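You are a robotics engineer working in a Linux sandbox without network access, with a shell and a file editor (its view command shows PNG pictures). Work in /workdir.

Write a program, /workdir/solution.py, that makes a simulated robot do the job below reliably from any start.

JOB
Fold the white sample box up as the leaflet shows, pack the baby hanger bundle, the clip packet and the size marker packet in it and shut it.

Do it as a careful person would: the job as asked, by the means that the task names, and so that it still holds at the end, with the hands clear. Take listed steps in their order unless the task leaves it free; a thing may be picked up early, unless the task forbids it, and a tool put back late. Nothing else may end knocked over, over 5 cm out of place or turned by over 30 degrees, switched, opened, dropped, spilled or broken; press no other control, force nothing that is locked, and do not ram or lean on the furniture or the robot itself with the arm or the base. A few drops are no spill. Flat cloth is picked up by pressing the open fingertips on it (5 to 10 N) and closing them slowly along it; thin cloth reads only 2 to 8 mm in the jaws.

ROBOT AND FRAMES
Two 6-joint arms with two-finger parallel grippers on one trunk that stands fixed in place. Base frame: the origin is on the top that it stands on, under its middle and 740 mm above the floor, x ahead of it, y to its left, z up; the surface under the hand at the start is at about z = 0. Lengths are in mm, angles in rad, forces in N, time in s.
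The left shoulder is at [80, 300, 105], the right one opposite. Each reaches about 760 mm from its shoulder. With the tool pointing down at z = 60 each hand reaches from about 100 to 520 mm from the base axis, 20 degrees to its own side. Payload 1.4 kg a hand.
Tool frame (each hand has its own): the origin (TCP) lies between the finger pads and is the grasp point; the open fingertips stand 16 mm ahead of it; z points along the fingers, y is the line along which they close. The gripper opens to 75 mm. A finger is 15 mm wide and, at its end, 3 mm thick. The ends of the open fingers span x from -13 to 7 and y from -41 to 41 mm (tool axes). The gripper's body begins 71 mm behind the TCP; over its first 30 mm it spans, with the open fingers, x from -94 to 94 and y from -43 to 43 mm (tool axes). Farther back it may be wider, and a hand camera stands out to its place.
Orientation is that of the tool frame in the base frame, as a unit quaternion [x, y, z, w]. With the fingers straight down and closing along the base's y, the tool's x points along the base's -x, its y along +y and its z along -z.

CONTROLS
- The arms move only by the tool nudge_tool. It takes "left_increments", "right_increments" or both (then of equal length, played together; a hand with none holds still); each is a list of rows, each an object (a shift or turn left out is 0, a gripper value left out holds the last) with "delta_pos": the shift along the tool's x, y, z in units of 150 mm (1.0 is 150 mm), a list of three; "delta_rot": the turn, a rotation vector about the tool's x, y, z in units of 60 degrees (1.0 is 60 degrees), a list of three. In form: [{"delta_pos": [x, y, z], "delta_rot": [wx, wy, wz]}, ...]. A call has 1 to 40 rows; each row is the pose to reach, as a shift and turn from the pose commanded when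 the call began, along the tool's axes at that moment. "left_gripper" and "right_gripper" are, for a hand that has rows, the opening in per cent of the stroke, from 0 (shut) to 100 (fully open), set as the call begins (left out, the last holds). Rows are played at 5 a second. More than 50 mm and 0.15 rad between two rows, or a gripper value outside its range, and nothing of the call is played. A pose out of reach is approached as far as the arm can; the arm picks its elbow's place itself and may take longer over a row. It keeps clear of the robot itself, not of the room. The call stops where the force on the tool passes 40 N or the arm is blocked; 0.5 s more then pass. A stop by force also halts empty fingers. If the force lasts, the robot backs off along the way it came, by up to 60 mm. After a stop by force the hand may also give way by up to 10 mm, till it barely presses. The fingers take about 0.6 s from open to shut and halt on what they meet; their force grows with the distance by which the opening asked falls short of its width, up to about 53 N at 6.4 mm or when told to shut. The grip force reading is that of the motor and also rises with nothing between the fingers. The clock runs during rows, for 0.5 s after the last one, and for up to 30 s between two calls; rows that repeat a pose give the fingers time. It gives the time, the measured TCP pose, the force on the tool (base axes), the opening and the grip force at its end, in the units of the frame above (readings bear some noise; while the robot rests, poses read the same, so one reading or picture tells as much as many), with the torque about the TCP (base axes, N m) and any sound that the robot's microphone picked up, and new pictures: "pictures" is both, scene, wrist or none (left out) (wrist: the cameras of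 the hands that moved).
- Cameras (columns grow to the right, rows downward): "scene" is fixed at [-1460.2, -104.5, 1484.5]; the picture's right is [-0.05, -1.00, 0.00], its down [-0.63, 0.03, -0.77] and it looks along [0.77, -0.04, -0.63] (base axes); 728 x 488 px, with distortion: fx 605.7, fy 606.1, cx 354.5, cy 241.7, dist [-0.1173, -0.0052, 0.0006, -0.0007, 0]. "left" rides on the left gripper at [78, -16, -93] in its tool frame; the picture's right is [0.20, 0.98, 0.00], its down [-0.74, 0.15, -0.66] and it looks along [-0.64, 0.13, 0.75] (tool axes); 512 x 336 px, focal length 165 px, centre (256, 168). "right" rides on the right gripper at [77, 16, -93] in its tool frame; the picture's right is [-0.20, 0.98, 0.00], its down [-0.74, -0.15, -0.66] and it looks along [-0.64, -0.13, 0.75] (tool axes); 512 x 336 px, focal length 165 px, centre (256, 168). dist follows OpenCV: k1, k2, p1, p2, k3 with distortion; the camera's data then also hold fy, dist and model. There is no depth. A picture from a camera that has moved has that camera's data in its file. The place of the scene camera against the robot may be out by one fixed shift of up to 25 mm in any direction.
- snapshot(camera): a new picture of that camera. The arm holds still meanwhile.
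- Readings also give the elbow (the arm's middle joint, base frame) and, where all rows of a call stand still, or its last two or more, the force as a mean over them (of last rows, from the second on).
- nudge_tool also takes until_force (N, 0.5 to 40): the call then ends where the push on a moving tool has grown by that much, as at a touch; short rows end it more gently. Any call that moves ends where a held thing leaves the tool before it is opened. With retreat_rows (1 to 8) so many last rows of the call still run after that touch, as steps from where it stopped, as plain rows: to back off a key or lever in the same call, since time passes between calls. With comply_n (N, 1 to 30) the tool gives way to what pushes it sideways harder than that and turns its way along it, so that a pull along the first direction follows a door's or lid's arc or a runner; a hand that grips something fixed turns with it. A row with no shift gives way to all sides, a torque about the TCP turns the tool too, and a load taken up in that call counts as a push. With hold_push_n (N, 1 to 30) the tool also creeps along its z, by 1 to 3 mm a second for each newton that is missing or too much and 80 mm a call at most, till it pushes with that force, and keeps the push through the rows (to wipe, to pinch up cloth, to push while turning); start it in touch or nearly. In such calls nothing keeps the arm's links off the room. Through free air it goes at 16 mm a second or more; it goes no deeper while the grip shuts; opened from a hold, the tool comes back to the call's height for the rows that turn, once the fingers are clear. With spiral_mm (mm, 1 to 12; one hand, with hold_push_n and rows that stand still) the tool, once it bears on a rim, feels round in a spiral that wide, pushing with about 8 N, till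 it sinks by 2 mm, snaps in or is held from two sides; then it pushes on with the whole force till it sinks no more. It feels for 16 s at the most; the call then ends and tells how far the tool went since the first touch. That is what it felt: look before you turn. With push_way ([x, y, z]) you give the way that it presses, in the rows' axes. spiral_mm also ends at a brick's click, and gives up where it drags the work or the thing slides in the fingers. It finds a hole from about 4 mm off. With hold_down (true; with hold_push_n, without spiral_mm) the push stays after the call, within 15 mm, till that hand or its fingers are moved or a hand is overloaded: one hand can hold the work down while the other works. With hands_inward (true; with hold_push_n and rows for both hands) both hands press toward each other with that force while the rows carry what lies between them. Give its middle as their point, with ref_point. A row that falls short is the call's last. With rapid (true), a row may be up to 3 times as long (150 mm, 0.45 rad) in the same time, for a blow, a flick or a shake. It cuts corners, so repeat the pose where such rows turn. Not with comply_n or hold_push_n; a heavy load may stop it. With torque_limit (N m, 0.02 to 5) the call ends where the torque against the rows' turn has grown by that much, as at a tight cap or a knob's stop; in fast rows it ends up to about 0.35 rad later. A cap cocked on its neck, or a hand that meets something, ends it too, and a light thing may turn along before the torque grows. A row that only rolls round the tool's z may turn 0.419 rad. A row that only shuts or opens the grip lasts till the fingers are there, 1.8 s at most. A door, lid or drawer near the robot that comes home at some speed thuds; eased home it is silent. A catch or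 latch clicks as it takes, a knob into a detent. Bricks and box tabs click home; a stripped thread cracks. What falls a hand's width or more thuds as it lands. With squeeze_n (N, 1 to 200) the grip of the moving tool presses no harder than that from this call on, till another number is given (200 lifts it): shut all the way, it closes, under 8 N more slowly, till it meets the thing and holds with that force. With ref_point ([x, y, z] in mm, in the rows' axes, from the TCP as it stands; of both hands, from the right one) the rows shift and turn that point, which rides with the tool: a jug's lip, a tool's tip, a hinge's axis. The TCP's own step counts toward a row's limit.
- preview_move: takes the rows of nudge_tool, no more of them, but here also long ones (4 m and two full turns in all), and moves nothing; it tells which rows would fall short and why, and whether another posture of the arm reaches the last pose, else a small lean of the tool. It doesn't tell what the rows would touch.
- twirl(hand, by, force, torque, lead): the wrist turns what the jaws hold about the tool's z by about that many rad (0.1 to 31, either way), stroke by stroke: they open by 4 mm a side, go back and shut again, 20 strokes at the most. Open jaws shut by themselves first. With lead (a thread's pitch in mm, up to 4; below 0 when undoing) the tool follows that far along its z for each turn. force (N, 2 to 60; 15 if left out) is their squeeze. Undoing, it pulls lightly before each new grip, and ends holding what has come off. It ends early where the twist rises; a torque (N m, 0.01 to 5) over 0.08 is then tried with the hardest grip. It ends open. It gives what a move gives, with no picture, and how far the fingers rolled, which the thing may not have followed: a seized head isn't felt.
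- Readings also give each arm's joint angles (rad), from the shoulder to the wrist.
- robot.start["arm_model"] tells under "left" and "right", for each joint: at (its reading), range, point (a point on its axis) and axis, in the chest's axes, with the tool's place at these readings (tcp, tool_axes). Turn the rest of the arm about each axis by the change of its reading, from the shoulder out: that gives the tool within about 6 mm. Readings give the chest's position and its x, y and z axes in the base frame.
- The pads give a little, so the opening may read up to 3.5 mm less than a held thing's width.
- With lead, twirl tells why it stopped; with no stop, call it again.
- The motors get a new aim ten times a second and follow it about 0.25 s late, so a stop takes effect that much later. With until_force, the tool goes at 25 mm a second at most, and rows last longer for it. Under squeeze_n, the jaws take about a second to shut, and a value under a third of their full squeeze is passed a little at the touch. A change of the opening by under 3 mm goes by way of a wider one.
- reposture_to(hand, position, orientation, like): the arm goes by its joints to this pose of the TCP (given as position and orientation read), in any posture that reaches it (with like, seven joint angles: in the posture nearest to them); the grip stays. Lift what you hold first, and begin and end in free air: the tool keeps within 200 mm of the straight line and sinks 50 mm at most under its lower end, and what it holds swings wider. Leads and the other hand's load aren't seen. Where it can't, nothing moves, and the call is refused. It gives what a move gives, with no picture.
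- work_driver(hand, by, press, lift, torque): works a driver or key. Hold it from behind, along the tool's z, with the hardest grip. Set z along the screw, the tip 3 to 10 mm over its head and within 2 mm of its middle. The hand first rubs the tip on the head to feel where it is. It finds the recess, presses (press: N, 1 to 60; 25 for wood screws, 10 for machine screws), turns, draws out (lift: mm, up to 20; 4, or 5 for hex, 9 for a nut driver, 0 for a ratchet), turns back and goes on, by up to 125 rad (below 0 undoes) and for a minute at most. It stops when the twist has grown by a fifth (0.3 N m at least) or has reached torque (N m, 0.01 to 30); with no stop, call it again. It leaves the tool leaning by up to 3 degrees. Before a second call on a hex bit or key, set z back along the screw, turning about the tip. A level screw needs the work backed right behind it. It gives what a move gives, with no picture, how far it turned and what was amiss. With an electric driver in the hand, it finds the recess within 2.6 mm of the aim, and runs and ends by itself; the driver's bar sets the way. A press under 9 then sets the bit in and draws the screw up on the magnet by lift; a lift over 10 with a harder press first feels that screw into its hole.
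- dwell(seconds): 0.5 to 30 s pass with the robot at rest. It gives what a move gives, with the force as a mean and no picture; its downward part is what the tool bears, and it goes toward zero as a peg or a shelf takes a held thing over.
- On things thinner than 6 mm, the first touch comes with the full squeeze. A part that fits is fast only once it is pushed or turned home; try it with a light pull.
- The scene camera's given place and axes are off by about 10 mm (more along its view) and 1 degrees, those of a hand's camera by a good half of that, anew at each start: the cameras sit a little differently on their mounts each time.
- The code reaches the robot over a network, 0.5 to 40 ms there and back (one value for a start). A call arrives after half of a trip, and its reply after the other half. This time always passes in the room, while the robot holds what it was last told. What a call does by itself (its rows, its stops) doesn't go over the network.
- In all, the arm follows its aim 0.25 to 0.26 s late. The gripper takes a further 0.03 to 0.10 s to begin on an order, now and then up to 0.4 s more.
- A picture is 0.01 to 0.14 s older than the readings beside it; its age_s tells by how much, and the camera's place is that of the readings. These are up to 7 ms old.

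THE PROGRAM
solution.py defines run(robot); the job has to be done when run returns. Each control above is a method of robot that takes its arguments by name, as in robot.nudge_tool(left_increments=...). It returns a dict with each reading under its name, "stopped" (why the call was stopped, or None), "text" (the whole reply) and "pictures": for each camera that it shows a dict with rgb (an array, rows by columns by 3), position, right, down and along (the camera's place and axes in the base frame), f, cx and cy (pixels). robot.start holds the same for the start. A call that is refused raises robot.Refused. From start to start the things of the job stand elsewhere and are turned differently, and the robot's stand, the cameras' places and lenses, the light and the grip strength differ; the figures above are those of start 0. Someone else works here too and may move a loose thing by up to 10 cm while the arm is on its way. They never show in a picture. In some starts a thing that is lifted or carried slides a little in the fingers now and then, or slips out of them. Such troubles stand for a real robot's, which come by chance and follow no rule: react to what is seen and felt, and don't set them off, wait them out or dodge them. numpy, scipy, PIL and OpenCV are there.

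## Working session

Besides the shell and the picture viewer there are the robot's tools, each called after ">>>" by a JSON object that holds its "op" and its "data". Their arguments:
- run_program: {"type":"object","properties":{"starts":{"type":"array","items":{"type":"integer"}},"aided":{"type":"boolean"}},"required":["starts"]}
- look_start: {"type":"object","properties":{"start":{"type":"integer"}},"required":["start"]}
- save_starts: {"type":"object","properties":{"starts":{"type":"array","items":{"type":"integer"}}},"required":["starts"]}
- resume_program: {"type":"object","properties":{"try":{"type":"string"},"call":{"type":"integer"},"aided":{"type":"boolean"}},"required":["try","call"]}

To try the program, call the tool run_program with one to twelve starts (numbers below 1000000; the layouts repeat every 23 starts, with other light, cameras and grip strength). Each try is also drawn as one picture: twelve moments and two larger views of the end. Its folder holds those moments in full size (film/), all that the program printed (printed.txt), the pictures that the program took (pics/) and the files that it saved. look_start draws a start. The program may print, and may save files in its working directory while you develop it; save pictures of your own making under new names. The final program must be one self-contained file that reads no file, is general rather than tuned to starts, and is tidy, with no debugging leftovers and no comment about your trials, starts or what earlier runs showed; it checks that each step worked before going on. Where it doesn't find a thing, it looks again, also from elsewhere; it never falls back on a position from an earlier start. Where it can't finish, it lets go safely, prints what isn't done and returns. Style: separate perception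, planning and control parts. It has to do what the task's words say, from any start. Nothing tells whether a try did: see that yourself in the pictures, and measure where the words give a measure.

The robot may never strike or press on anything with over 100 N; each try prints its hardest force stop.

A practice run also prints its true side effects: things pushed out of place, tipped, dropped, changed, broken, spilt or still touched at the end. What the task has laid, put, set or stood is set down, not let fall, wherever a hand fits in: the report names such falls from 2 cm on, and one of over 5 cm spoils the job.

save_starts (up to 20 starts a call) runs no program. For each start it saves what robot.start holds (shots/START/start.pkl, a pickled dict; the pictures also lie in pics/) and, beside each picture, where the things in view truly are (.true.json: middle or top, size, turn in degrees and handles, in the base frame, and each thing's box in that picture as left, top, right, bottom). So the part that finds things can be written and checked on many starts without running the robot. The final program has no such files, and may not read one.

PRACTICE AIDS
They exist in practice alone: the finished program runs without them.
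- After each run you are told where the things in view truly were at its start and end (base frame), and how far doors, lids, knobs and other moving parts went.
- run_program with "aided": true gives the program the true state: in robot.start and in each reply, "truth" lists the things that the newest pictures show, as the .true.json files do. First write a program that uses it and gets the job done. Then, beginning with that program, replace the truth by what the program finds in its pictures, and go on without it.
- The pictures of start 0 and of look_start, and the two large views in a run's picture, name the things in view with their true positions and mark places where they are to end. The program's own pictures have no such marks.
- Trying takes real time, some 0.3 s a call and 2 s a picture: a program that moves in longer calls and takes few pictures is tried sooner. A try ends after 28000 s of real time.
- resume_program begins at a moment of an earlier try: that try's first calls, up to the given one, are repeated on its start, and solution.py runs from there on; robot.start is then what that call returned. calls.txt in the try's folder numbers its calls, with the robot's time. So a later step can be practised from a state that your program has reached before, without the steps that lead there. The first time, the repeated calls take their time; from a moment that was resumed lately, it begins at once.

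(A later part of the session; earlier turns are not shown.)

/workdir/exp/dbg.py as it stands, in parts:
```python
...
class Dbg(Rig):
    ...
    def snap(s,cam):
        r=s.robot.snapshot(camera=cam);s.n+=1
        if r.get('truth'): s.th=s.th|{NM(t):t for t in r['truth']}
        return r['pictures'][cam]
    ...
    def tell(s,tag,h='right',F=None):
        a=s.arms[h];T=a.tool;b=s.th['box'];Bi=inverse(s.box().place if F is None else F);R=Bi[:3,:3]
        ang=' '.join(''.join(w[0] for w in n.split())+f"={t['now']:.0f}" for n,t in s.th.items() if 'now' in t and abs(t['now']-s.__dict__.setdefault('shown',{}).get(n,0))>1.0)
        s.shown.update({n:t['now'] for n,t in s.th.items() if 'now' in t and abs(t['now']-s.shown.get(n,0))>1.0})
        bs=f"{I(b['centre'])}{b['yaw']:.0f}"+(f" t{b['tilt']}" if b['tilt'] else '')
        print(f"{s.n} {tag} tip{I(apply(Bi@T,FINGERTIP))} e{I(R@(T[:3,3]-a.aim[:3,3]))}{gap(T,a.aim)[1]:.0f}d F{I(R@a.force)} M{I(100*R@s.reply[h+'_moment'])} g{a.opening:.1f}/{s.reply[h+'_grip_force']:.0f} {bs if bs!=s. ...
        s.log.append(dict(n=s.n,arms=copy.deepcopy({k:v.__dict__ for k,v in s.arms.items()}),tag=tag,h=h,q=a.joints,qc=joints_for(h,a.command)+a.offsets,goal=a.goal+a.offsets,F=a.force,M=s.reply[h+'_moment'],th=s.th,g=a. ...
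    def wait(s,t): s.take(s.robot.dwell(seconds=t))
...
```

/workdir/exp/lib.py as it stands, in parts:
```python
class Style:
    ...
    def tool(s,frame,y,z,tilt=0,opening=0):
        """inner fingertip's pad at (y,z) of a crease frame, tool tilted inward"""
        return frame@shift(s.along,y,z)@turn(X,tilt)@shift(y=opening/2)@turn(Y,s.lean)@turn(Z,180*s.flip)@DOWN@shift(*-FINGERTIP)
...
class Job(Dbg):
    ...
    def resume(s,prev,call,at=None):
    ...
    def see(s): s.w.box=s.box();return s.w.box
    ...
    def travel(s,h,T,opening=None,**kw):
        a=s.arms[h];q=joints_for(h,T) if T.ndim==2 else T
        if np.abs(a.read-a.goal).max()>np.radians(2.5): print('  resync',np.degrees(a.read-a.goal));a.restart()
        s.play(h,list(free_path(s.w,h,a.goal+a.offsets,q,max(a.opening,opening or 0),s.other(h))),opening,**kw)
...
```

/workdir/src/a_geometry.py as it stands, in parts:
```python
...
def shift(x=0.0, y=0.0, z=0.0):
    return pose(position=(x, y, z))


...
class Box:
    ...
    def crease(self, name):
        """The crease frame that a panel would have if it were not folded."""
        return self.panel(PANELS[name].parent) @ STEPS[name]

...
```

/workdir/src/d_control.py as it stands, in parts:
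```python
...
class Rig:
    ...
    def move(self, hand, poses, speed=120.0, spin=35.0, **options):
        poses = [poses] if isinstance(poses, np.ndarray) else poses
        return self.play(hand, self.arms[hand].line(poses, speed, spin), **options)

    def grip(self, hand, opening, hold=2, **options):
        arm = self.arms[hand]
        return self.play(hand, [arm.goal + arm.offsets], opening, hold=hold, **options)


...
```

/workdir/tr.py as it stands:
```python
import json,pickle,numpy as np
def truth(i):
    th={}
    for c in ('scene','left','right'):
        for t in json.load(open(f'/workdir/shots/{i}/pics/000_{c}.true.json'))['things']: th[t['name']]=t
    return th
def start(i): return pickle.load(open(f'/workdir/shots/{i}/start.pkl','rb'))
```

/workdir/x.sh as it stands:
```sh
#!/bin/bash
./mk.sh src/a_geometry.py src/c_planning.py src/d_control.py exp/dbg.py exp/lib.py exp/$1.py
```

```bash
cd /workdir
cat > exp/x18.py <<'E'
def main(robot):
    g=Job(robot);g.resume('031_start12',107,4);h='right';A=g.arms[h];s=g;g.tell('s')
    first=True
    for inset,S,Pn,lean,inw in ((3,13,30,0,0),(3,20,32,0,0),(3,16,32,-15,0),(3,16,32,15,0)):
        print('VAR',inset,S,Pn,lean)
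        b=s.see();C=b.crease('wall top')@shift(y=-inset);L=63+inset;st=Style(-10,lean,1);tip=st.inner;P=(-Z*Pn,tip(L))
        s.travel(h,shift(z=18)@st.tool(C,-2,1.5,-3,75),75,squeeze_n=200)
        s.move(h,st.tool(C,-2,1.5,-3,75),speed=50)
        s.grip(h,75,push=(-Z*22,tip(75)),hold=0)
        s.move(h,st.tool(C,0,1.5,-3,L),opening=0,push=P,squeeze_n=S,hold=8);s.tell('pinch',h);w=A.opening+1
        for t in (0,3,6,10,14,18,24,30,38):
            s.move(h,st.tool(C,0,1.5,t,w),spin=25,push=P);s.tell(f't{t}',h)
            if A.opening<w-8: break
        else:
            s.snap('right');return
        s.grip(h,75,squeeze_n=200,hold=2);s.move(h,shift(z=25)@st.tool(C,-2,1.5,-3,75))
E
./x.sh x18; python3 exp/fake.py 031_start12 4 | tail -3
```

```text
VAR 3 13 30 0
sim 14.699999999999998 cpu 0.44247007369995117
```

>>> {"op": "resume_program", "data": {"try": "031_start12", "call": 107, "aided": true}}

```text
start 12: the program ran to its end; ended at 325 s after 15 calls; force stops 0; side effects: samples roll is still touched; samples inner is still touched; picture: runs/041_start12/film.png
truly, at the start (base frame, mm): white sample box middle [320.0, -315.0, 2.0], turned 53.0 degrees; baby hanger bundle middle [210.0, 102.0, 8.0], turned 49.0 degrees; white sample box inside top [319.0, -314.0, 3.0], turned 53.0 degrees; clip packet middle [310.0, 314.0, 9.0], turned -21.0 degrees; size marker packet middle [537.0, -549.0, 9.0], turned -139.0 degrees; white sample box right side middle [405.0, -203.0, 2.0], turned to 0.0 degrees (shut 90.0, open 0.0); white sample box front wall middle [417.0, -388.0, 2.0], turned to -0.0 degrees (shut 90.0, open 0.0); white sample box right front ear middle [499.0, -274.0, 2.0], turned to -0.0 degrees (shut 90.0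, open 0.0); white sample box wall top middle [443.0, -408.0, 2.0], turned to -0.0 degrees (shut 90.0, open 0.0); white sample box inner wall middle [468.0, -427.0, 2.0], turned to -0.0 degrees (shut 90.0, open 0.0); white sample box back wall middle [224.0, -242.0, 2.0], turned to -0.0 degrees (shut 90.0, open 0.0); white sample box right back ear middle [311.0, -132.0, 2.0], turned to 0.0 degrees (shut 90.0, open 0.0); leaflet middle [572.0, -137.0, 133.0], turned -34.0 degrees; white sample box left side middle [236.0, -427.0, 2.0], turned to 0.0 degrees (shut 90.0, open 0.0); white sample box left front ear middle [330.0, -498.0, 2.0], turned to -0.0 degrees (shut 90.0, open 0.0); white sample box left back ear middle [142.0, -356.0, 2.0], turned to 0.0 degrees (shut 90.0, open 0.0)
truly, at the end (base frame, mm): white sample box middle [303.0, -400.0, 2.0], turned 46.0 degrees; baby hanger bundle middle [210.0, 102.0, 8.0], turned 49.0 degrees; white sample box inside top [301.0, -398.0, 3.0], turned 46.0 degrees; clip packet middle [310.0, 314.0, 9.0], turned -21.0 degrees; size marker packet middle [537.0, -549.0, 9.0], turned -139.0 degrees; white sample box inner wall middle [431.0, -522.0, 23.0], turned to 23.6 degrees (shut 90.0, open 0.0); white sample box wall top middle [413.0, -505.0, 3.0], turned to 18.9 degrees (shut 90.0, open 0.0); white sample box front wall middle [390.0, -483.0, 1.0], turned to -0.1 degrees (shut 90.0, open 0.0); white sample box right front ear middle [470.0, -393.0, 30.0], turned to -15.4 degrees (shut 90.0, open 0.0); white sample box left front ear middle [301.0, -569.0, 30.0], turned to -23.7 degrees (shut 90.0, open 0.0); white sample box right side middle [381.0, -318.0, 31.0], turned to 87.2 degrees (shut 90.0, open 0.0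); white sample box left side middle [225.0, -481.0, 31.0], turned to 89.0 degrees (shut 90.0, open 0.0); white sample box back wall middle [215.0, -316.0, 2.0], turned to -0.0 degrees (shut 90.0, open 0.0); white sample box left back ear middle [134.0, -410.0, 30.0], turned to -23.9 degrees (shut 90.0, open 0.0); leaflet middle [572.0, -137.0, 133.0], turned -34.0 degrees; white sample box lid middle [132.0, -237.0, 2.0], turned to 0.0 degrees (shut 90.0, open 0.0)
truly, parts that move: white sample box right side turns from 90 (shut) to 0 (open) degrees: 0 at the start, 0 to 87.2 on the way, 87.2 at the end; white sample box front wall turns from 90 (shut) to 0 (open) degrees: -0 at the start, -0.2 to -0 on the way, -0.1 at the end; white sample box right front ear turns from 90 (shut) to 0 (open) degrees: -0 at the start, -15.4 to -0 on the way, -15.4 at the end; white sample box wall top turns from 90 (shut) to 0 (open) degrees: -0 at the start, -0 to 18.9 on the way, 18.9 at the end; white sample box inner wall turns from 90 (shut) to 0 (open) degrees: -0 at the start, -0 to 23.6 on the way, 23.6 at the end; white sample box back wall turns from 90 (shut) to 0 (open) degrees: -0 at the start, -0 to -0 on the way, -0 at the end; white sample box right back ear turns from 90 (shut) to 0 (open) degrees: 0 at the start, -15.6 to 0 on the way, -15.6 at the end; white sample box left side turns from 90 (shut) to 0 (open) degrees: 0 at the start, 0 to 89 on the way, 89 at the end
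108 s tip[112 13 81] e[2 -5 -3]1d F[-1 0 -3] M[0 -7 4] g20.1/0 [302 -399 2]46 rs=87 rbe=-16 rfe=-15 ls=89 lbe=-24 lfe=-24
VAR 3 13 30 0
112 pinch tip[10 -181 -2] e[0 -4 -3]1d F[0 -2 26] M[78 9 -7] g64.1/10 [304 -401 2]46 
113 t0 tip[11 -178 -2] e[1 -2 -5]1d F[0 -2 27] M[95 -1 6] g64.4/10  iw=2 wt=2
114 t3 tip[11 -178 0] e[1 -2 -5]1d F[-1 -2 26] M[92 -4 10] g64.3/9  iw=3 wt=4
115 t6 tip[11 -177 1] e[1 -1 -5]1d F[1 -3 27] M[88 4 6] g64.1/8  iw=5 wt=5
116 t10 tip[11 -176 3] e[1 0 -5]1d F[0 -4 27] M[92 -9 4] g63.8/14  iw=7 wt=8
117 t14 tip[11 -175 5] e[1 1 -6]1d F[1 -3 26] M[79 -7 6] g63.6/13  iw=10 wt=10
118 t18 tip[11 -173 7] e[0 2 -6]1d F[0 -3 23] M[72 -7 7] g63.4/12  iw=12 wt=12
119 t24 tip[10 -171 10] e[0 2 -7]1d F[0 -3 20] M[67 -9 5] g62.7/9  iw=15 wt=15
120 t30 tip[10 -172 13] e[0 1 -7]1d F[1 -4 17] M[50 3 5] g58.0/14 [303 -400 2]46 wt=19
121 t38 tip[10 -171 17] e[0 0 -6]1d F[1 -4 16] M[40 -11 -4] g57.9/12  iw=24
```

```bash
cd /workdir
for r in 034 035 036; do echo == $r; grep -v "^   F\|choose" runs/${r}_start12/printed.txt | tail -n 26 | cut -c1-120; done
```

```text
== 034
4 s tip[-22 -152 96] e[0 0 0]0d F[0 3 -1] M[-3 2 -4] g75 [299 -387 2]46 fw=20 wt=11 iw=68 lfe=83 rfe=84 rbe=-15 ls=85 rs
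8 pin tip[52 247 7] e[2 7 4]1d F[1 0 23] M[15 -6 -7] g0  
9 at tip[1 -202 68] e[1 -4 2]1d F[1 -1 0] M[-6 5 3] g64  
10 push tip[1 -172 64] e[1 -7 -10]1d F[1 -9 2] M[4 -1 7] g63  iw=72 fw=30
11 push tip[1 -154 80] e[1 -7 2]1d F[0 -8 2] M[-4 -3 7] g63  iw=78 wt=13 fw=34
12 push tip[-1 -121 77] e[-1 7 -1]3d F[1 -6 1] M[-7 -4 4] g63  iw=69 wt=11 fw=24
13 push tip[-2 -108 75] e[-2 2 1]2d F[1 -6 2] M[6 2 4] g63  fw=26
14 push tip[-1 -99 68] e[-1 -4 1]1d F[0 -7 2] M[-1 2 3] g64  iw=81 wt=12
15 push tip[0 -87 58] e[0 -4 1]1d F[-1 -7 3] M[-1 0 5] g64  iw=99 wt=15
16 push tip[0 -85 54] e[0 -1 -1]1d F[0 -6 4] M[-2 4 0] g64  iw=105 fw=24
17 push tip[0 -85 51] e[0 0 3]1d F[0 -1 4] M[-3 5 -2] g64  iw=107 fw=23
18 pinch tip[0 -87 47] e[0 -15 0]2d F[0 -7 2] M[1 -4 1] g44  iw=114 fw=28 wt=18 lfe=88 rfe=88
19 pinch tip[0 -90 44] e[0 -15 4]3d F[1 -1 4] M[3 -6 -2] g37  iw=117
20 pinch tip[0 -92 31] e[-1 -13 0]2d F[0 -1 5] M[0 1 -8] g29  iw=134 fw=24 wt=19 lfe=89 rfe=89
21 pinch tip[-1 -94 25] e[-1 -11 0]2d F[0 1 3] M[-3 2 -3] g20  iw=142 fw=22
22 pinch tip[0 -98 22] e[0 -9 -1]1d F[-1 5 1] M[-6 2 -1] g0  iw=146
23 open tip[-1 -91 23] e[-1 -3 -1]1d F[-1 6 -1] M[-12 0 0] g30  fw=14 wt=17 lfe=85 rfe=86
24 out tip[1 -94 78] e[1 -6 -5]1d F[0 0 -2] M[-8 1 1] g30  iw=86 fw=24 wt=11
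24 left tip[52 247 7] e[2 7 4]1d F[1 -1 23] M[12 -7 -2] g0  
25 end tip[1 -94 78] e[1 -6 -5]1d F[0 0 -2] M[-8 1 1] g30  
== 035
12 up tip[1 -142 59] e[1 -4 -2]1d F[2 -5 2] M[3 25 -5] g2 [299 -387 6]46 t2 iw=66 fw=28 bw=2
13 up tip[1 -131 76] e[1 -7 4]1d F[1 -5 1] M[5 1 11] g2 [299 -387 11]46 t5 fw=35 l=2 bw=3
14 up tip[1 -117 87] e[1 -10 8]2d F[2 -6 2] M[5 20 4] g2 [299 -387 14]46 t6 iw=63 fw=46
15 up tip[1 -94 87] e[1 -5 5]1d F[1 -7 2] M[-3 2 16] g2 [299 -387 9]46 t4 iw=50 fw=70 l=1 lfe=87 rfe=87 rs=86
16 up tip[0 -72 82] e[0 -1 1]1d F[3 -6 2] M[-2 29 -18] g2 [299 -387 6]46 t3 iw=40 wt=8 fw=90 lfe=90 rfe=90
17 held tip[0 -72 82] e[0 -1 1]0d F[3 -6 1] M[-3 16 2] g2  
18 rest tip[0 -128 68] e[0 -3 -5]0d F[-2 3 -2] M[-11 -3 -8] g2 [299 -387 3]46 t1 iw=56 fw=47 lfe=85 rfe=86 bw=1
20 out tip[2 -115 104] e[2 -5 -4]1d F[-1 1 -2] M[-4 -6 9] g24 [299 -387 2]46 
21 at tip[1 -173 86] e[1 -1 -8]1d F[-2 8 -5] M[-3 2 -3] g64  
22 push tip[1 -146 81] e[1 -4 -9]1d F[1 -7 1] M[7 6 7] g64  iw=65 wt=10 fw=54
23 push tip[0 -132 89] e[0 -3 0]1d F[1 -7 2] M[3 6 5] g64  iw=68 fw=56
24 push tip[0 -115 86] e[0 0 0]1d F[0 -8 2] M[5 -2 10] g64  iw=72 wt=11 fw=64 lfe=86
25 push tip[0 -103 82] e[0 0 0]1d F[0 -7 2] M[7 1 3] g64  iw=77 fw=69
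26 push tip[0 -91 75] e[-1 0 0]1d F[1 -6 2] M[3 -1 6] g64  iw=82 wt=13 fw=73 lfe=87 rfe=87
27 push tip[-1 -81 67] e[-1 1 -1]1d F[0 -7 1] M[0 0 5] g64  iw=76 wt=11 fw=58 lfe=85 rfe=86
28 push tip[0 -90 61] e[0 -6 5]1d F[-1 -2 4] M[-2 -2 1] g64  iw=79 fw=49
29 push tip[-1 -92 56] e[-1 -7 6]1d F[-1 -1 5] M[-4 -1 -5] g65  iw=86 wt=13 fw=44
30 pinch tip[-1 -96 51] e[-1 -24 4]5d F[-2 -7 6] M[-8 2 3] g45  iw=101 wt=16 fw=46
31 pinch tip[-1 -106 45] e[-1 -30 6]6d F[0 -2 7] M[-8 1 -6] g37  iw=103 fw=37 lfe=81
32 pinch tip[-1 -115 34] e[-1 -35 2]7d F[-1 -4 6] M[-13 8 -3] g30  iw=114 fw=21 wt=17 ls=88
33 pinch tip[-1 -117 24] e[0 -33 -1]7d F[-1 -2 4] M[-18 7 -2] g20  iw=123 fw=4 wt=19
34 pinch tip[0 -143 40] e[0 -52 17]12d F[-2 -1 8] M[-24 15 -24] g2  iw=95 wt=9 fw=-0
35 open tip[0 -123 28] e[0 -34 4]6d F[0 -2 2] M[-17 6 1] g30  iw=106 wt=15
36 out tip[-2 -99 78] e[-2 -11 -5]2d F[0 -1 -1] M[-14 2 5] g30  iw=84 wt=13 fw=31
36 left tip[53 246 7] e[3 6 4]1d F[1 0 23] M[8 -6 -1] g0  
37 end tip[-2 -99 78] e[-2 -11 -5]2d F[0 -1 -1] M[-14 2 5] g30  
== 036
4 s tip[0 -110 105] e[0 0 0]0d F[0 0 0] M[6 3 3] g24 [299 -387 2]46 iw=55 wt=8 fw=48 lfe=84 rfe=86 rbe=-15 ls=86 rs=86 l
8 pin tip[54 248 5] e[4 8 2]2d F[-1 1 26] M[11 -17 3] g0  
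9 at tip[0 -173 70] e[0 0 -2]0d F[0 7 -2] M[-3 4 -5] g50  
10 push tip[0 -151 67] e[0 -5 -5]1d F[1 -8 2] M[4 2 7] g50  wt=10 iw=61 fw=55
11 push tip[0 -133 74] e[0 -1 0]1d F[1 -8 2] M[-6 3 4] g50  iw=67 fw=62 lfe=86
12 push tip[0 -120 74] e[0 -1 0]0d F[0 -7 2] M[-7 3 5] g50  iw=69 fw=71 lfe=87 rfe=87
13 push tip[-1 -106 73] e[-1 0 1]1d F[1 -7 2] M[-1 2 5] g50  wt=12 iw=74 fw=77
14 push tip[-1 -93 67] e[-1 1 0]0d F[2 -7 2] M[5 5 7] g50  wt=13 iw=81 fw=82 lfe=88 rfe=88
15 push tip[0 -89 66] e[0 1 0]1d F[1 -7 2] M[5 3 10] g50  iw=84
16 push tip[0 -86 60] e[0 1 2]1d F[0 -7 3] M[6 8 6] g50  wt=14 iw=90 fw=83
17 push tip[0 -84 51] e[0 3 1]1d F[0 -5 5] M[9 6 7] g50  wt=16 iw=99 fw=85
18 pinch tip[-1 -81 50] e[-1 -3 1]1d F[0 -6 5] M[12 -2 5] g31  iw=106 fw=86
19 pinch tip[-1 -81 46] e[-1 -1 4]1d F[0 -4 5] M[11 0 6] g26  iw=116 fw=89
20 pinch tip[-1 -83 42] e[-1 0 6]1d F[0 -4 7] M[7 -2 5] g21  wt=20 iw=125 fw=90 lfe=90 rfe=90
21 pinch tip[-1 -84 41] e[-1 1 10]1d F[0 -3 13] M[16 3 3] g17  wt=25 iw=126
22 pinch tip[-1 -86 40] e[-1 2 11]1d F[-1 -1 19] M[33 -1 5] g12  wt=39 iw=125 rs=87
23 open tip[-3 -79 23] e[-2 9 -6]2d F[0 1 0] M[0 -6 2] g30  iw=120 wt=30 ls=87
24 out tip[-1 -88 84] e[-1 0 -4]1d F[0 -1 -2] M[-5 -6 -5] g29  iw=74 wt=17 fw=52 lfe=85 rfe=86
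24 left tip[54 248 5] e[4 8 2]2d F[-1 0 27] M[14 -14 3] g0  
25 end tip[-1 -88 84] e[-1 0 -4]1d F[0 -1 -2] M[-5 -6 -5] g29  
```

```bash
cd /workdir; cat exp/x16.py; cat > exp/x19.py <<'E'
PALM=np.array([-90.,0,-71])
def main(robot):
    g=Job(robot);g.resume('036_start12',265,15);h='right';A=g.arms[h];s=g;g.tell('s')
    b=s.see();C=b.crease('front wall');x=A.tool[:3,0]@C[:3,0];flip=int(x>0);sg=-1 if flip else 1;print('flip',flip)
    def T(along,lean,w,z): return Style(-sg*along,sg*lean,flip).tool(C,1.5-w,z,0,w)
    s.grip(h,24,hold=1);s.move(h,T(10,5,24,25),speed=60);s.tell('down')
    s.move(h,T(45,24,24,32),speed=60);s.tell('lean')
    s.move(h,T(45,24,12,30),opening=12,speed=60,hold=3);s.tell('close')
    for z in (20,10):
        s.move(h,T(45,24,12,z),speed=30,hold=1);s.tell(f'z{z}')
    s.snap('scene')
    for F in (10,18,26,32):
        s.move(h,T(45,24,12,16),push=(-Z*F,PALM),hold=3);s.tell(f'F{F}')
    s.snap('right')
    s.move(h,T(45,24,12,25),hold=1);s.tell('off');s.grip(h,30,hold=3);s.tell('open')
E
./x.sh x19; python3 exp/fake.py 036_start12 15 | tail -3
```

```text
def main(robot):
    g=Job(robot);g.resume('036_start12',265,15);h='right';A=g.arms[h];g.tell('s');b=g.see();C=b.crease('front wall');st=Style(0,10,1);N=b.place[:3,1]
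    g.grip(h,0,push=(-Z*15,FINGERTIP),hold=10);g.tell('more')
    g.move(h,st.tool(C,1.5-24,17,0,24),speed=25,opening=24,push=(N*1.5-Z*3,FINGERTIP),hold=2);g.tell('down')
    g.move(h,st.tool(C,1.5-10,14,0,10),speed=25,opening=0,push=(N*1.5-Z*5,FINGERTIP),hold=6);g.tell('pinch')
    g.grip(h,0,push=(-Z*20,FINGERTIP),hold=5);g.tell('press')
    g.grip(h,24,hold=3);g.tell('open');g.move(h,shift(z=70)@A.aim);g.snap('right');g.tell('end')
flip 1
sim 14.200000000000001 cpu 0.1012582778930664
```

>>> {"op": "resume_program", "data": {"try": "036_start12", "call": 265, "aided": true}}

```text
start 12: the program ran to its end; ended at 659 s after 15 calls; force stops 0; side effects: samples inner is still touched; samples lid is still touched; picture: runs/042_start12/film.png
truly, at the start (base frame, mm): white sample box middle [320.0, -315.0, 2.0], turned 53.0 degrees; baby hanger bundle middle [210.0, 102.0, 8.0], turned 49.0 degrees; white sample box inside top [319.0, -314.0, 3.0], turned 53.0 degrees; clip packet middle [310.0, 314.0, 9.0], turned -21.0 degrees; size marker packet middle [537.0, -549.0, 9.0], turned -139.0 degrees; white sample box right side middle [405.0, -203.0, 2.0], turned to 0.0 degrees (shut 90.0, open 0.0); white sample box front wall middle [417.0, -388.0, 2.0], turned to -0.0 degrees (shut 90.0, open 0.0); white sample box right front ear middle [499.0, -274.0, 2.0], turned to -0.0 degrees (shut 90.0, open 0.0); white sample box wall top middle [443.0, -408.0, 2.0], turned to -0.0 degrees (shut 90.0, open 0.0); white sample box inner wall middle [468.0, -427.0, 2.0], turned to -0.0 degrees (shut 90.0, open 0.0); white sample box back wall middle [224.0, -242.0, 2.0], turned to -0.0 degrees (shut 90.0, open 0.0); white sample box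 right back ear middle [311.0, -132.0, 2.0], turned to 0.0 degrees (shut 90.0, open 0.0); leaflet middle [572.0, -137.0, 133.0], turned -34.0 degrees; white sample box left side middle [236.0, -427.0, 2.0], turned to 0.0 degrees (shut 90.0, open 0.0); white sample box left front ear middle [330.0, -498.0, 2.0], turned to -0.0 degrees (shut 90.0, open 0.0); white sample box left back ear middle [142.0, -356.0, 2.0], turned to 0.0 degrees (shut 90.0, open 0.0)
truly, at the end (base frame, mm): white sample box middle [293.0, -391.0, 2.0], turned 45.0 degrees; baby hanger bundle middle [210.0, 102.0, 8.0], turned 49.0 degrees; white sample box inside top [292.0, -389.0, 3.0], turned 45.0 degrees; size marker packet middle [537.0, -549.0, 9.0], turned -139.0 degrees; white sample box inner wall middle [347.0, -444.0, 38.0], turned to 105.5 degrees (shut 90.0, open 0.0); white sample box front wall middle [358.0, -456.0, 31.0], turned to 88.6 degrees (shut 90.0, open 0.0); white sample box wall top middle [357.0, -455.0, 62.0], turned to 51.0 degrees (shut 90.0, open 0.0); white sample box right lid wing middle [216.0, -129.0, 2.0], turned to 0.5 degrees (shut 90.0, open 0.0); white sample box lid middle [126.0, -223.0, 1.0], turned to 0.0 degrees (shut 90.0, open 0.0); white sample box right front ear middle [414.0, -395.0, 31.0], turned to 89.5 degrees (shut 90.0, open 0.0); white sample box lid flap middle [48.0, -145.0, 2.0], turned to 0.3 degrees (shut 90.0, open 0.0); white sample box left side middle [214.0, -470.0, 31.0], turned to 88.3 degrees (shut 90.0, open 0.0); white sample box right back ear middle [296.0, -223.0, 30.0], turned to -15.1 degrees (shut 90.0, open 0.0); white sample box back wall middle [208.0, -305.0, 2.0], turned to -0.1 degrees (shut 90.0, open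 0.0); white sample box right side middle [373.0, -311.0, 31.0], turned to 88.3 degrees (shut 90.0, open 0.0); white sample box left lid wing middle [32.0, -312.0, 2.0], turned to 0.6 degrees (shut 90.0, open 0.0)
truly, parts that move: white sample box right side turns from 90 (shut) to 0 (open) degrees: 0 at the start, 0 to 88.3 on the way, 88.3 at the end; white sample box front wall turns from 90 (shut) to 0 (open) degrees: -0 at the start, -0 to 90.4 on the way, 88.6 at the end; white sample box right front ear turns from 90 (shut) to 0 (open) degrees: -0 at the start, -0 to 89.9 on the way, 89.5 at the end; white sample box wall top turns from 90 (shut) to 0 (open) degrees: -0 at the start, -0 to 69.6 on the way, 51 at the end; white sample box inner wall turns from 90 (shut) to 0 (open) degrees: -0 at the start, -0 to 125.4 on the way, 105.5 at the end; white sample box back wall turns from 90 (shut) to 0 (open) degrees: -0 at the start, -0.3 to -0 on the way, -0.1 at the end; white sample box right back ear turns from 90 (shut) to 0 (open) degrees: 0 at the start, -15.1 to 0 on the way, -15.1 at the end; white sample box left side turns from 90 (shut) to 0 (open) degrees: 0 at the start, 0 to 88.3 on the way, 88.3 at the end
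266 s tip[-1 -86 40] e[-1 2 11]1d F[-1 -1 19] M[29 -3 -1] g12.4/34 [299 -387 2]46 wt=39 iw=125 fw=90 lfe=90 rfe=90 ls=87 rbe=-15 rs=87 lbe=-24
flip 1
268 down tip[-4 -80 24] e[6 1 -3]2d F[-1 6 -1] M[-1 -11 7] g24.2/2  wt=32
269 lean tip[-18 -81 27] e[18 2 -7]5d F[-1 4 -1] M[4 -19 -1] g24.0/3 [294 -390 2]45 wt=30
270 close tip[-22 -87 27] e[15 3 -4]4d F[1 6 1] M[5 -19 -16] g13.0/9 [293 -390 2]45 iw=123 wt=48
271 z20 tip[-26 -86 22] e[10 3 0]2d F[4 1 5] M[13 -20 -16] g12.9/6 [293 -391 2]45 wt=50
272 z10 tip[-26 -87 20] e[10 2 9]2d F[5 0 14] M[1 -97 -2] g12.6/4  iw=121 wt=53
274 F10 tip[-27 -86 21] e[9 3 3]2d F[3 4 9] M[-13 -98 1] g12.6/4  
275 F18 tip[-26 -86 20] e[9 3 2]2d F[1 6 16] M[-15 -186 7] g12.6/4  iw=120 wt=54
276 F26 tip[-27 -86 18] e[9 3 1]2d F[2 4 24] M[-14 -267 7] g12.5/3  iw=119 wt=56
277 F32 tip[-28 -84 14] e[8 5 -4]2d F[2 5 28] M[-16 -301 22] g12.6/4  iw=107 wt=70 ls=88 rs=88
279 off tip[-27 -87 21] e[9 2 -5]2d F[3 4 -2] M[-8 -23 5] g12.4/3  iw=112 wt=64
280 open tip[-33 -83 25] e[3 6 -2]2d F[1 3 -1] M[1 -8 -8] g30.3/0  iw=106 fw=89 wt=51
```

```bash
cd /workdir; cat > exp/x20.py <<'E'
PALM=np.array([-90.,0,-71])
def main(robot):
    g=Job(robot);g.resume('042_start12',277);h='right';A=g.arms[h];s=g;g.tell('s')
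    s.grip(h,0,squeeze_n=12,push=(-Z*32,PALM),hold=8);s.tell('sq12')
    s.grip(h,0,squeeze_n=25,push=(-Z*32,PALM),hold=5);s.tell('sq25')
    s.grip(h,0,squeeze_n=25,push=(-Z*37,PALM),hold=5);s.tell('F37')
    s.move(h,shift(z=9)@A.aim,hold=1);s.tell('off');s.grip(h,40,hold=3,squeeze_n=200);s.tell('open')
    s.move(h,shift(z=60)@A.aim,hold=1);s.tell('out');s.snap('right')
E
./x.sh x20
```

```text
(no output)
```

>>> {"op": "resume_program", "data": {"try": "042_start12", "call": 277, "aided": true}}

```text
start 12: the program ran to its end; ended at 667 s after 8 calls; force stops 0; side effects: samples lid is still touched; picture: runs/043_start12/film.png
truly, at the start (base frame, mm): white sample box middle [320.0, -315.0, 2.0], turned 53.0 degrees; baby hanger bundle middle [210.0, 102.0, 8.0], turned 49.0 degrees; white sample box inside top [319.0, -314.0, 3.0], turned 53.0 degrees; clip packet middle [310.0, 314.0, 9.0], turned -21.0 degrees; size marker packet middle [537.0, -549.0, 9.0], turned -139.0 degrees; white sample box right side middle [405.0, -203.0, 2.0], turned to 0.0 degrees (shut 90.0, open 0.0); white sample box front wall middle [417.0, -388.0, 2.0], turned to -0.0 degrees (shut 90.0, open 0.0); white sample box right front ear middle [499.0, -274.0, 2.0], turned to -0.0 degrees (shut 90.0, open 0.0); white sample box wall top middle [443.0, -408.0, 2.0], turned to -0.0 degrees (shut 90.0, open 0.0); white sample box inner wall middle [468.0, -427.0, 2.0], turned to -0.0 degrees (shut 90.0, open 0.0); white sample box back wall middle [224.0, -242.0, 2.0], turned to -0.0 degrees (shut 90.0, open 0.0); white sample box right back ear middle [311.0, -132.0, 2.0], turned to 0.0 degrees (shut 90.0, open 0.0); leaflet middle [572.0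, -137.0, 133.0], turned -34.0 degrees; white sample box left side middle [236.0, -427.0, 2.0], turned to 0.0 degrees (shut 90.0, open 0.0); white sample box left front ear middle [330.0, -498.0, 2.0], turned to -0.0 degrees (shut 90.0, open 0.0); white sample box left back ear middle [142.0, -356.0, 2.0], turned to 0.0 degrees (shut 90.0, open 0.0)
truly, at the end (base frame, mm): white sample box middle [293.0, -391.0, 2.0], turned 45.0 degrees; baby hanger bundle middle [210.0, 102.0, 8.0], turned 49.0 degrees; white sample box inside top [292.0, -390.0, 3.0], turned 45.0 degrees; size marker packet middle [537.0, -549.0, 9.0], turned -139.0 degrees; white sample box inner wall middle [363.0, -461.0, 61.0], turned to 74.5 degrees (shut 90.0, open 0.0); white sample box right lid wing middle [216.0, -129.0, 2.0], turned to 0.5 degrees (shut 90.0, open 0.0); white sample box wall top middle [383.0, -481.0, 51.0], turned to 39.3 degrees (shut 90.0, open 0.0); white sample box lid middle [126.0, -223.0, 1.0], turned to 0.1 degrees (shut 90.0, open 0.0); white sample box front wall middle [370.0, -468.0, 25.0], turned to 51.9 degrees (shut 90.0, open 0.0); white sample box left front ear middle [298.0, -513.0, 31.0], turned to 86.0 degrees (shut 90.0, open 0.0); white sample box lid flap middle [48.0, -145.0, 2.0], turned to 0.3 degrees (shut 90.0, open 0.0); white sample box right front ear middle [416.0, -396.0, 31.0], turned to 86.0 degrees (shut 90.0, open 0.0); white sample box left side middle [213.0, -470.0, 31.0], turned to 88.3 degrees (shut 90.0, open 0.0); white sample box right back ear middle [296.0, -223.0, 30.0], turned to -15.0 degrees (shut 90.0, open 0.0); white sample box back wall middle [208.0, -305.0, 2.0], turned to -0.1 degrees (shut 90.0, open 0.0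); white sample box right side middle [373.0, -311.0, 31.0], turned to 88.3 degrees (shut 90.0, open 0.0)
truly, parts that move: white sample box right side turns from 90 (shut) to 0 (open) degrees: 0 at the start, 0 to 88.3 on the way, 88.3 at the end; white sample box front wall turns from 90 (shut) to 0 (open) degrees: -0 at the start, -0 to 90.4 on the way, 51.9 at the end; white sample box right front ear turns from 90 (shut) to 0 (open) degrees: -0 at the start, -0 to 89.9 on the way, 86 at the end; white sample box wall top turns from 90 (shut) to 0 (open) degrees: -0 at the start, -0 to 69.6 on the way, 39.3 at the end; white sample box inner wall turns from 90 (shut) to 0 (open) degrees: -0 at the start, -0 to 125.4 on the way, 74.5 at the end; white sample box back wall turns from 90 (shut) to 0 (open) degrees: -0 at the start, -1.3 to -0 on the way, -0.1 at the end; white sample box right back ear turns from 90 (shut) to 0 (open) degrees: 0 at the start, -15.1 to 0 on the way, -15 at the end; white sample box left side turns from 90 (shut) to 0 (open) degrees: 0 at the start, 0 to 88.3 on the way, 88.3 at the end
278 s tip[-28 -84 14] e[8 5 -4]2d F[3 5 28] M[-18 -304 14] g12.4/4 [293 -391 2]45 iw=107 fw=90 wt=70 rfe=90 ls=88 rbe=-15 rs=88 lfe=90 lbe=-24
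279 sq12 tip[-28 -84 14] e[8 4 -3]2d F[2 4 28] M[-25 -307 37] g11.3/12  iw=108
280 sq25 tip[-28 -85 14] e[8 4 -3]3d F[2 3 28] M[-22 -315 35] g10.6/25  iw=109 bw=-1
281 F37 tip[-28 -85 14] e[8 4 -4]3d F[2 3 31] M[-20 -349 25] g10.5/24  
282 off tip[-27 -88 22] e[9 1 -4]2d F[4 3 -3] M[-1 11 -29] g8.7/29 [293 -391 3]45 iw=111 l=1
283 open tip[-33 -85 25] e[3 4 -1]2d F[0 3 -1] M[-1 -11 -13] g40.0/0 [293 -391 2]45 iw=100 fw=88 wt=52
284 out tip[-34 -90 84] e[2 -1 -3]0d F[1 0 -2] M[-3 -8 -4] g39.9/0  iw=74 wt=39 fw=52 rfe=86 bw=-0
```

```bash
cd /workdir; cat > exp/x20.py <<'E'
PALM=np.array([-90.,0,-71])
def main(robot):
    g=Job(robot);g.resume('043_start12',282);h='right';A=g.arms[h];s=g;g.tell('s')
    s.grip(h,0,squeeze_n=12,hold=4);s.tell('sq12')
    s.move(h,shift(z=-9)@A.aim,hold=1);s.tell('on')
    for F in (10,18,26,32): s.grip(h,0,push=(-Z*F,PALM),hold=4);s.tell(f'F{F}')
    s.move(h,shift(z=9)@A.aim,hold=1);s.tell('off');s.grip(h,40,hold=3,squeeze_n=200);s.tell('open')
    s.move(h,shift(z=60)@A.aim,hold=1);s.tell('out');s.snap('right')
E
./x.sh x20
```

```text
(no output)
```

>>> {"op": "resume_program", "data": {"try": "043_start12", "call": 282, "aided": true}}

```text
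start 12: the program ran to its end; ended at 677 s after 11 calls; force stops 0; side effects: samples lid is still touched; picture: runs/044_start12/film.png
truly, at the start (base frame, mm): white sample box middle [320.0, -315.0, 2.0], turned 53.0 degrees; baby hanger bundle middle [210.0, 102.0, 8.0], turned 49.0 degrees; white sample box inside top [319.0, -314.0, 3.0], turned 53.0 degrees; clip packet middle [310.0, 314.0, 9.0], turned -21.0 degrees; size marker packet middle [537.0, -549.0, 9.0], turned -139.0 degrees; white sample box right side middle [405.0, -203.0, 2.0], turned to 0.0 degrees (shut 90.0, open 0.0); white sample box front wall middle [417.0, -388.0, 2.0], turned to -0.0 degrees (shut 90.0, open 0.0); white sample box right front ear middle [499.0, -274.0, 2.0], turned to -0.0 degrees (shut 90.0, open 0.0); white sample box wall top middle [443.0, -408.0, 2.0], turned to -0.0 degrees (shut 90.0, open 0.0); white sample box inner wall middle [468.0, -427.0, 2.0], turned to -0.0 degrees (shut 90.0, open 0.0); white sample box back wall middle [224.0, -242.0, 2.0], turned to -0.0 degrees (shut 90.0, open 0.0); white sample box right back ear middle [311.0, -132.0, 2.0], turned to 0.0 degrees (shut 90.0, open 0.0); leaflet middle [572.0, -137.0, 133.0], turned -34.0 degrees; white sample box left side middle [236.0, -427.0, 2.0], turned to 0.0 degrees (shut 90.0, open 0.0); white sample box left front ear middle [330.0, -498.0, 2.0], turned to -0.0 degrees (shut 90.0, open 0.0); white sample box left back ear middle [142.0, -356.0, 2.0], turned to 0.0 degrees (shut 90.0, open 0.0)
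truly, at the end (base frame, mm): white sample box middle [293.0, -391.0, 2.0], turned 45.0 degrees; baby hanger bundle middle [210.0, 102.0, 8.0], turned 49.0 degrees; white sample box inside top [292.0, -390.0, 3.0], turned 45.0 degrees; size marker packet middle [537.0, -549.0, 9.0], turned -139.0 degrees; white sample box inner wall middle [363.0, -461.0, 61.0], turned to 74.5 degrees (shut 90.0, open 0.0); white sample box right lid wing middle [216.0, -129.0, 2.0], turned to 0.5 degrees (shut 90.0, open 0.0); white sample box wall top middle [383.0, -481.0, 51.0], turned to 39.3 degrees (shut 90.0, open 0.0); white sample box lid middle [126.0, -223.0, 1.0], turned to 0.1 degrees (shut 90.0, open 0.0); white sample box front wall middle [370.0, -469.0, 25.0], turned to 51.9 degrees (shut 90.0, open 0.0); white sample box left front ear middle [298.0, -513.0, 31.0], turned to 86.0 degrees (shut 90.0, open 0.0); white sample box lid flap middle [48.0, -145.0, 2.0], turned to 0.3 degrees (shut 90.0, open 0.0); white sample box right front ear middle [415.0, -396.0, 31.0], turned to 86.0 degrees (shut 90.0, open 0.0); white sample box left side middle [213.0, -470.0, 31.0], turned to 88.3 degrees (shut 90.0, open 0.0); white sample box right back ear middle [296.0, -224.0, 30.0], turned to -15.0 degrees (shut 90.0, open 0.0); white sample box back wall middle [208.0, -305.0, 2.0], turned to -0.1 degrees (shut 90.0, open 0.0); white sample box right side middle [373.0, -312.0, 31.0], turned to 88.3 degrees (shut 90.0, open 0.0)
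truly, parts that move: white sample box right side turns from 90 (shut) to 0 (open) degrees: 0 at the start, 0 to 88.3 on the way, 88.3 at the end; white sample box front wall turns from 90 (shut) to 0 (open) degrees: -0 at the start, -0 to 90.2 on the way, 51.9 at the end; white sample box right front ear turns from 90 (shut) to 0 (open) degrees: -0 at the start, -0 to 89.7 on the way, 86 at the end; white sample box wall top turns from 90 (shut) to 0 (open) degrees: -0 at the start, -0 to 69.6 on the way, 39.3 at the end; white sample box inner wall turns from 90 (shut) to 0 (open) degrees: -0 at the start, -0 to 111.7 on the way, 74.5 at the end; white sample box back wall turns from 90 (shut) to 0 (open) degrees: -0 at the start, -1.3 to -0 on the way, -0.1 at the end; white sample box right back ear turns from 90 (shut) to 0 (open) degrees: 0 at the start, -15.1 to 0 on the way, -15 at the end; white sample box left side turns from 90 (shut) to 0 (open) degrees: 0 at the start, 0 to 88.3 on the way, 88.3 at the end
283 s tip[-27 -88 22] e[9 1 -4]2d F[2 3 -3] M[-1 13 -23] g8.9/29 [293 -391 3]45 iw=111 fw=90 wt=69 l=1 rfe=90 ls=88 rbe=-15 rs=88 lfe=90 lbe=-24
284 sq12 tip[-27 -88 23] e[9 1 -4]2d F[3 4 -2] M[-6 13 -19] g8.9/29  
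285 on tip[-27 -88 19] e[9 1 2]2d F[6 0 8] M[21 -6 -27] g8.9/29 [293 -391 2]45 l=0
286 F10 tip[-27 -88 19] e[9 1 1]2d F[5 1 17] M[17 -103 -26] g8.9/29  
287 F18 tip[-28 -86 17] e[8 3 0]2d F[5 1 24] M[8 -190 -27] g8.9/29  
288 F26 tip[-28 -85 14] e[8 4 -4]2d F[7 0 30] M[1 -261 -25] g8.9/28  
289 F32 tip[-28 -85 13] e[8 4 -4]2d F[6 -1 36] M[-7 -332 -20] g8.9/29  
290 off tip[-27 -88 22] e[8 1 -4]2d F[2 4 -3] M[-16 -28 -3] g8.9/29 [293 -391 3]45 
291 open tip[-34 -84 26] e[2 5 -1]1d F[1 2 -2] M[-4 -9 -8] g39.9/1 [293 -391 2]45 iw=99 fw=88 wt=52
292 out tip[-36 -89 82] e[1 0 -5]0d F[0 0 -3] M[-5 -8 -8] g39.7/0  iw=74 wt=39 fw=52 rfe=86
```

```bash
cd /workdir
cat > exp/x20.py <<'E'
PALM=np.array([-90.,0,-71])
def main(robot):
    g=Job(robot);g.resume('042_start12',280);h='right';A=g.arms[h];s=g;g.tell('s')
    b=s.see();C=b.crease('front wall');flip=1;sg=-1
    def T(along,lean,w,z): return Style(-sg*along,sg*lean,flip).tool(C,1.5-w,z,0,w)
    s.move(h,T(35,24,28,18),opening=28,hold=1);s.tell('on')
    for F in (18,26,32): s.grip(h,28,push=(-Z*F,PALM),hold=4);s.tell(f'F{F}')
    s.wait(6);s.tell('creep')
    s.grip(h,28,push=(-Z*16,PALM),hold=2);s.tell('F16')
    for w in (22,17,13): s.move(h,T(35,24,w,18),opening=w,push=(-Z*16,PALM),hold=3);s.tell(f'w{w}')
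    s.move(h,T(35,24,9,18),opening=0,squeeze_n=30,push=(-Z*16,PALM),hold=8);s.tell('shut')
    s.grip(h,0,push=(-Z*28,PALM),hold=3);s.tell('F28')
    s.move(h,shift(z=9)@A.aim,hold=1);s.tell('off');s.grip(h,40,hold=3,squeeze_n=200);s.tell('open')
    s.move(h,shift(z=60)@A.aim,hold=1);s.tell('out');s.snap('right')
E
./x.sh x20
```

```text
(no output)
```

>>> {"op": "resume_program", "data": {"try": "042_start12", "call": 280, "aided": true}}

```text
start 12: the program ran to its end; ended at 674 s after 8 calls; force stops 0; side effects: samples inner is still touched; samples lid is still touched; samples roll is still touched; picture: runs/045_start12/film.png
truly, at the start (base frame, mm): white sample box middle [320.0, -315.0, 2.0], turned 53.0 degrees; baby hanger bundle middle [210.0, 102.0, 8.0], turned 49.0 degrees; white sample box inside top [319.0, -314.0, 3.0], turned 53.0 degrees; clip packet middle [310.0, 314.0, 9.0], turned -21.0 degrees; size marker packet middle [537.0, -549.0, 9.0], turned -139.0 degrees; white sample box right side middle [405.0, -203.0, 2.0], turned to 0.0 degrees (shut 90.0, open 0.0); white sample box front wall middle [417.0, -388.0, 2.0], turned to -0.0 degrees (shut 90.0, open 0.0); white sample box right front ear middle [499.0, -274.0, 2.0], turned to -0.0 degrees (shut 90.0, open 0.0); white sample box wall top middle [443.0, -408.0, 2.0], turned to -0.0 degrees (shut 90.0, open 0.0); white sample box inner wall middle [468.0, -427.0, 2.0], turned to -0.0 degrees (shut 90.0, open 0.0); white sample box back wall middle [224.0, -242.0, 2.0], turned to -0.0 degrees (shut 90.0, open 0.0); white sample box right back ear middle [311.0, -132.0, 2.0], turned to 0.0 degrees (shut 90.0, open 0.0); leaflet middle [572.0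, -137.0, 133.0], turned -34.0 degrees; white sample box left side middle [236.0, -427.0, 2.0], turned to 0.0 degrees (shut 90.0, open 0.0); white sample box left front ear middle [330.0, -498.0, 2.0], turned to -0.0 degrees (shut 90.0, open 0.0); white sample box left back ear middle [142.0, -356.0, 2.0], turned to 0.0 degrees (shut 90.0, open 0.0)
truly, at the end (base frame, mm): white sample box middle [293.0, -391.0, 2.0], turned 45.0 degrees; baby hanger bundle middle [210.0, 102.0, 8.0], turned 49.0 degrees; white sample box inside top [292.0, -389.0, 3.0], turned 45.0 degrees; size marker packet middle [537.0, -549.0, 9.0], turned -139.0 degrees; white sample box inner wall middle [348.0, -445.0, 35.0], turned to 96.8 degrees (shut 90.0, open 0.0); white sample box front wall middle [358.0, -455.0, 31.0], turned to 90.1 degrees (shut 90.0, open 0.0); white sample box wall top middle [356.0, -453.0, 61.0], turned to 66.5 degrees (shut 90.0, open 0.0); white sample box right lid wing middle [216.0, -129.0, 2.0], turned to 0.5 degrees (shut 90.0, open 0.0); white sample box lid middle [126.0, -223.0, 2.0], turned to -0.0 degrees (shut 90.0, open 0.0); white sample box right front ear middle [414.0, -395.0, 31.0], turned to 89.7 degrees (shut 90.0, open 0.0); white sample box lid flap middle [48.0, -145.0, 2.0], turned to 0.3 degrees (shut 90.0, open 0.0); white sample box left side middle [214.0, -470.0, 31.0], turned to 88.7 degrees (shut 90.0, open 0.0); white sample box right back ear middle [296.0, -223.0, 30.0], turned to -15.0 degrees (shut 90.0, open 0.0); white sample box back wall middle [208.0, -305.0, 2.0], turned to -0.0 degrees (shut 90.0, open 0.0); white sample box right side middle [373.0, -311.0, 31.0], turned to 88.7 degrees (shut 90.0, open 0.0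); white sample box left lid wing middle [32.0, -312.0, 2.0], turned to 0.6 degrees (shut 90.0, open 0.0)
truly, parts that move: white sample box right side turns from 90 (shut) to 0 (open) degrees: 0 at the start, 0 to 88.7 on the way, 88.7 at the end; white sample box front wall turns from 90 (shut) to 0 (open) degrees: -0 at the start, -0 to 90.1 on the way, 90.1 at the end; white sample box right front ear turns from 90 (shut) to 0 (open) degrees: -0 at the start, -0 to 89.7 on the way, 89.7 at the end; white sample box wall top turns from 90 (shut) to 0 (open) degrees: -0 at the start, -0 to 71.2 on the way, 66.5 at the end; white sample box inner wall turns from 90 (shut) to 0 (open) degrees: -0 at the start, -0 to 112 on the way, 96.8 at the end; white sample box back wall turns from 90 (shut) to 0 (open) degrees: -0 at the start, -0.3 to -0 on the way, -0 at the end; white sample box right back ear turns from 90 (shut) to 0 (open) degrees: 0 at the start, -15.1 to 0 on the way, -15 at the end; white sample box left side turns from 90 (shut) to 0 (open) degrees: 0 at the start, 0 to 88.7 on the way, 88.7 at the end
281 s tip[-33 -83 25] e[3 6 -2]2d F[1 4 -1] M[0 -13 -8] g30.3/0 [293 -391 2]45 iw=106 fw=89 wt=51 rfe=90 ls=88 rbe=-15 rs=88 lfe=90 lbe=-24
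282 on tip[-31 -80 23] e[4 -1 3]1d F[1 -2 5] M[0 -33 9] g27.7/1  
283 F18 tip[-31 -79 20] e[3 0 1]2d F[0 -1 20] M[-11 -223 11] g27.8/2  iw=98 wt=59
284 F26 tip[-32 -77 18] e[2 2 -2]1d F[-2 0 24] M[-27 -273 22] g27.9/2  iw=94 wt=62
285 F32 tip[-33 -77 15] e[2 2 -4]1d F[0 -1 29] M[-29 -316 31] g28.0/3  iw=90 wt=66
286 creep tip[-33 -77 15] e[2 2 -4]1d F[0 1 28] M[-32 -310 30] g28.0/2  iw=86 wt=71
287 F16 tip[-31 -79 20] e[3 0 0]1d F[-1 0 16] M[-24 -233 31] g28.0/3  
  STOP stopped in row 3 (right hand): the held thing left the tool; the commanded pose is now the
288 stop tip[-32 -84 23] e[3 -2 4]2d F[3 -4 3] M[13 -32 -17] g24.9/0  iw=97 fw=90 wt=67
FAIL stop
```

```bash
cd /workdir; cat > exp/x20.py <<'E'
PALM=np.array([-90.,0,-71])
def main(robot):
    g=Job(robot);g.resume('044_start12',291);h='right';A=g.arms[h];s=g;g.tell('s');g.maxstops=3
    b=s.see();C=b.crease('front wall');flip=1;sg=-1
    def T(along,lean,w,z): return Style(-sg*along,sg*lean,flip).tool(C,1.5-w,z,0,w)
    def tot(): a=s.see().angles;print('     ',[round(a[n],1) for n in ('front wall','wall top','inner wall')])
    s.move(h,T(35,24,10,25),opening=0,squeeze_n=10,hold=12);s.tell('shut');tot()
    s.move(h,T(35,24,10,18),hold=1);s.tell('on')
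    for F in (18,26,32): s.grip(h,0,push=(-Z*F,PALM),hold=4);s.tell(f'F{F}');tot()
    s.wait(4);s.tell('creep');tot()
    s.grip(h,10.2,push=(-Z*32,PALM),hold=6);s.tell('10.2');tot()
    s.move(h,shift(z=9)@A.aim,hold=1);s.tell('off');s.grip(h,40,hold=3,squeeze_n=200);s.tell('open');tot()
E
./x.sh x20
```

```text
(no output)
```

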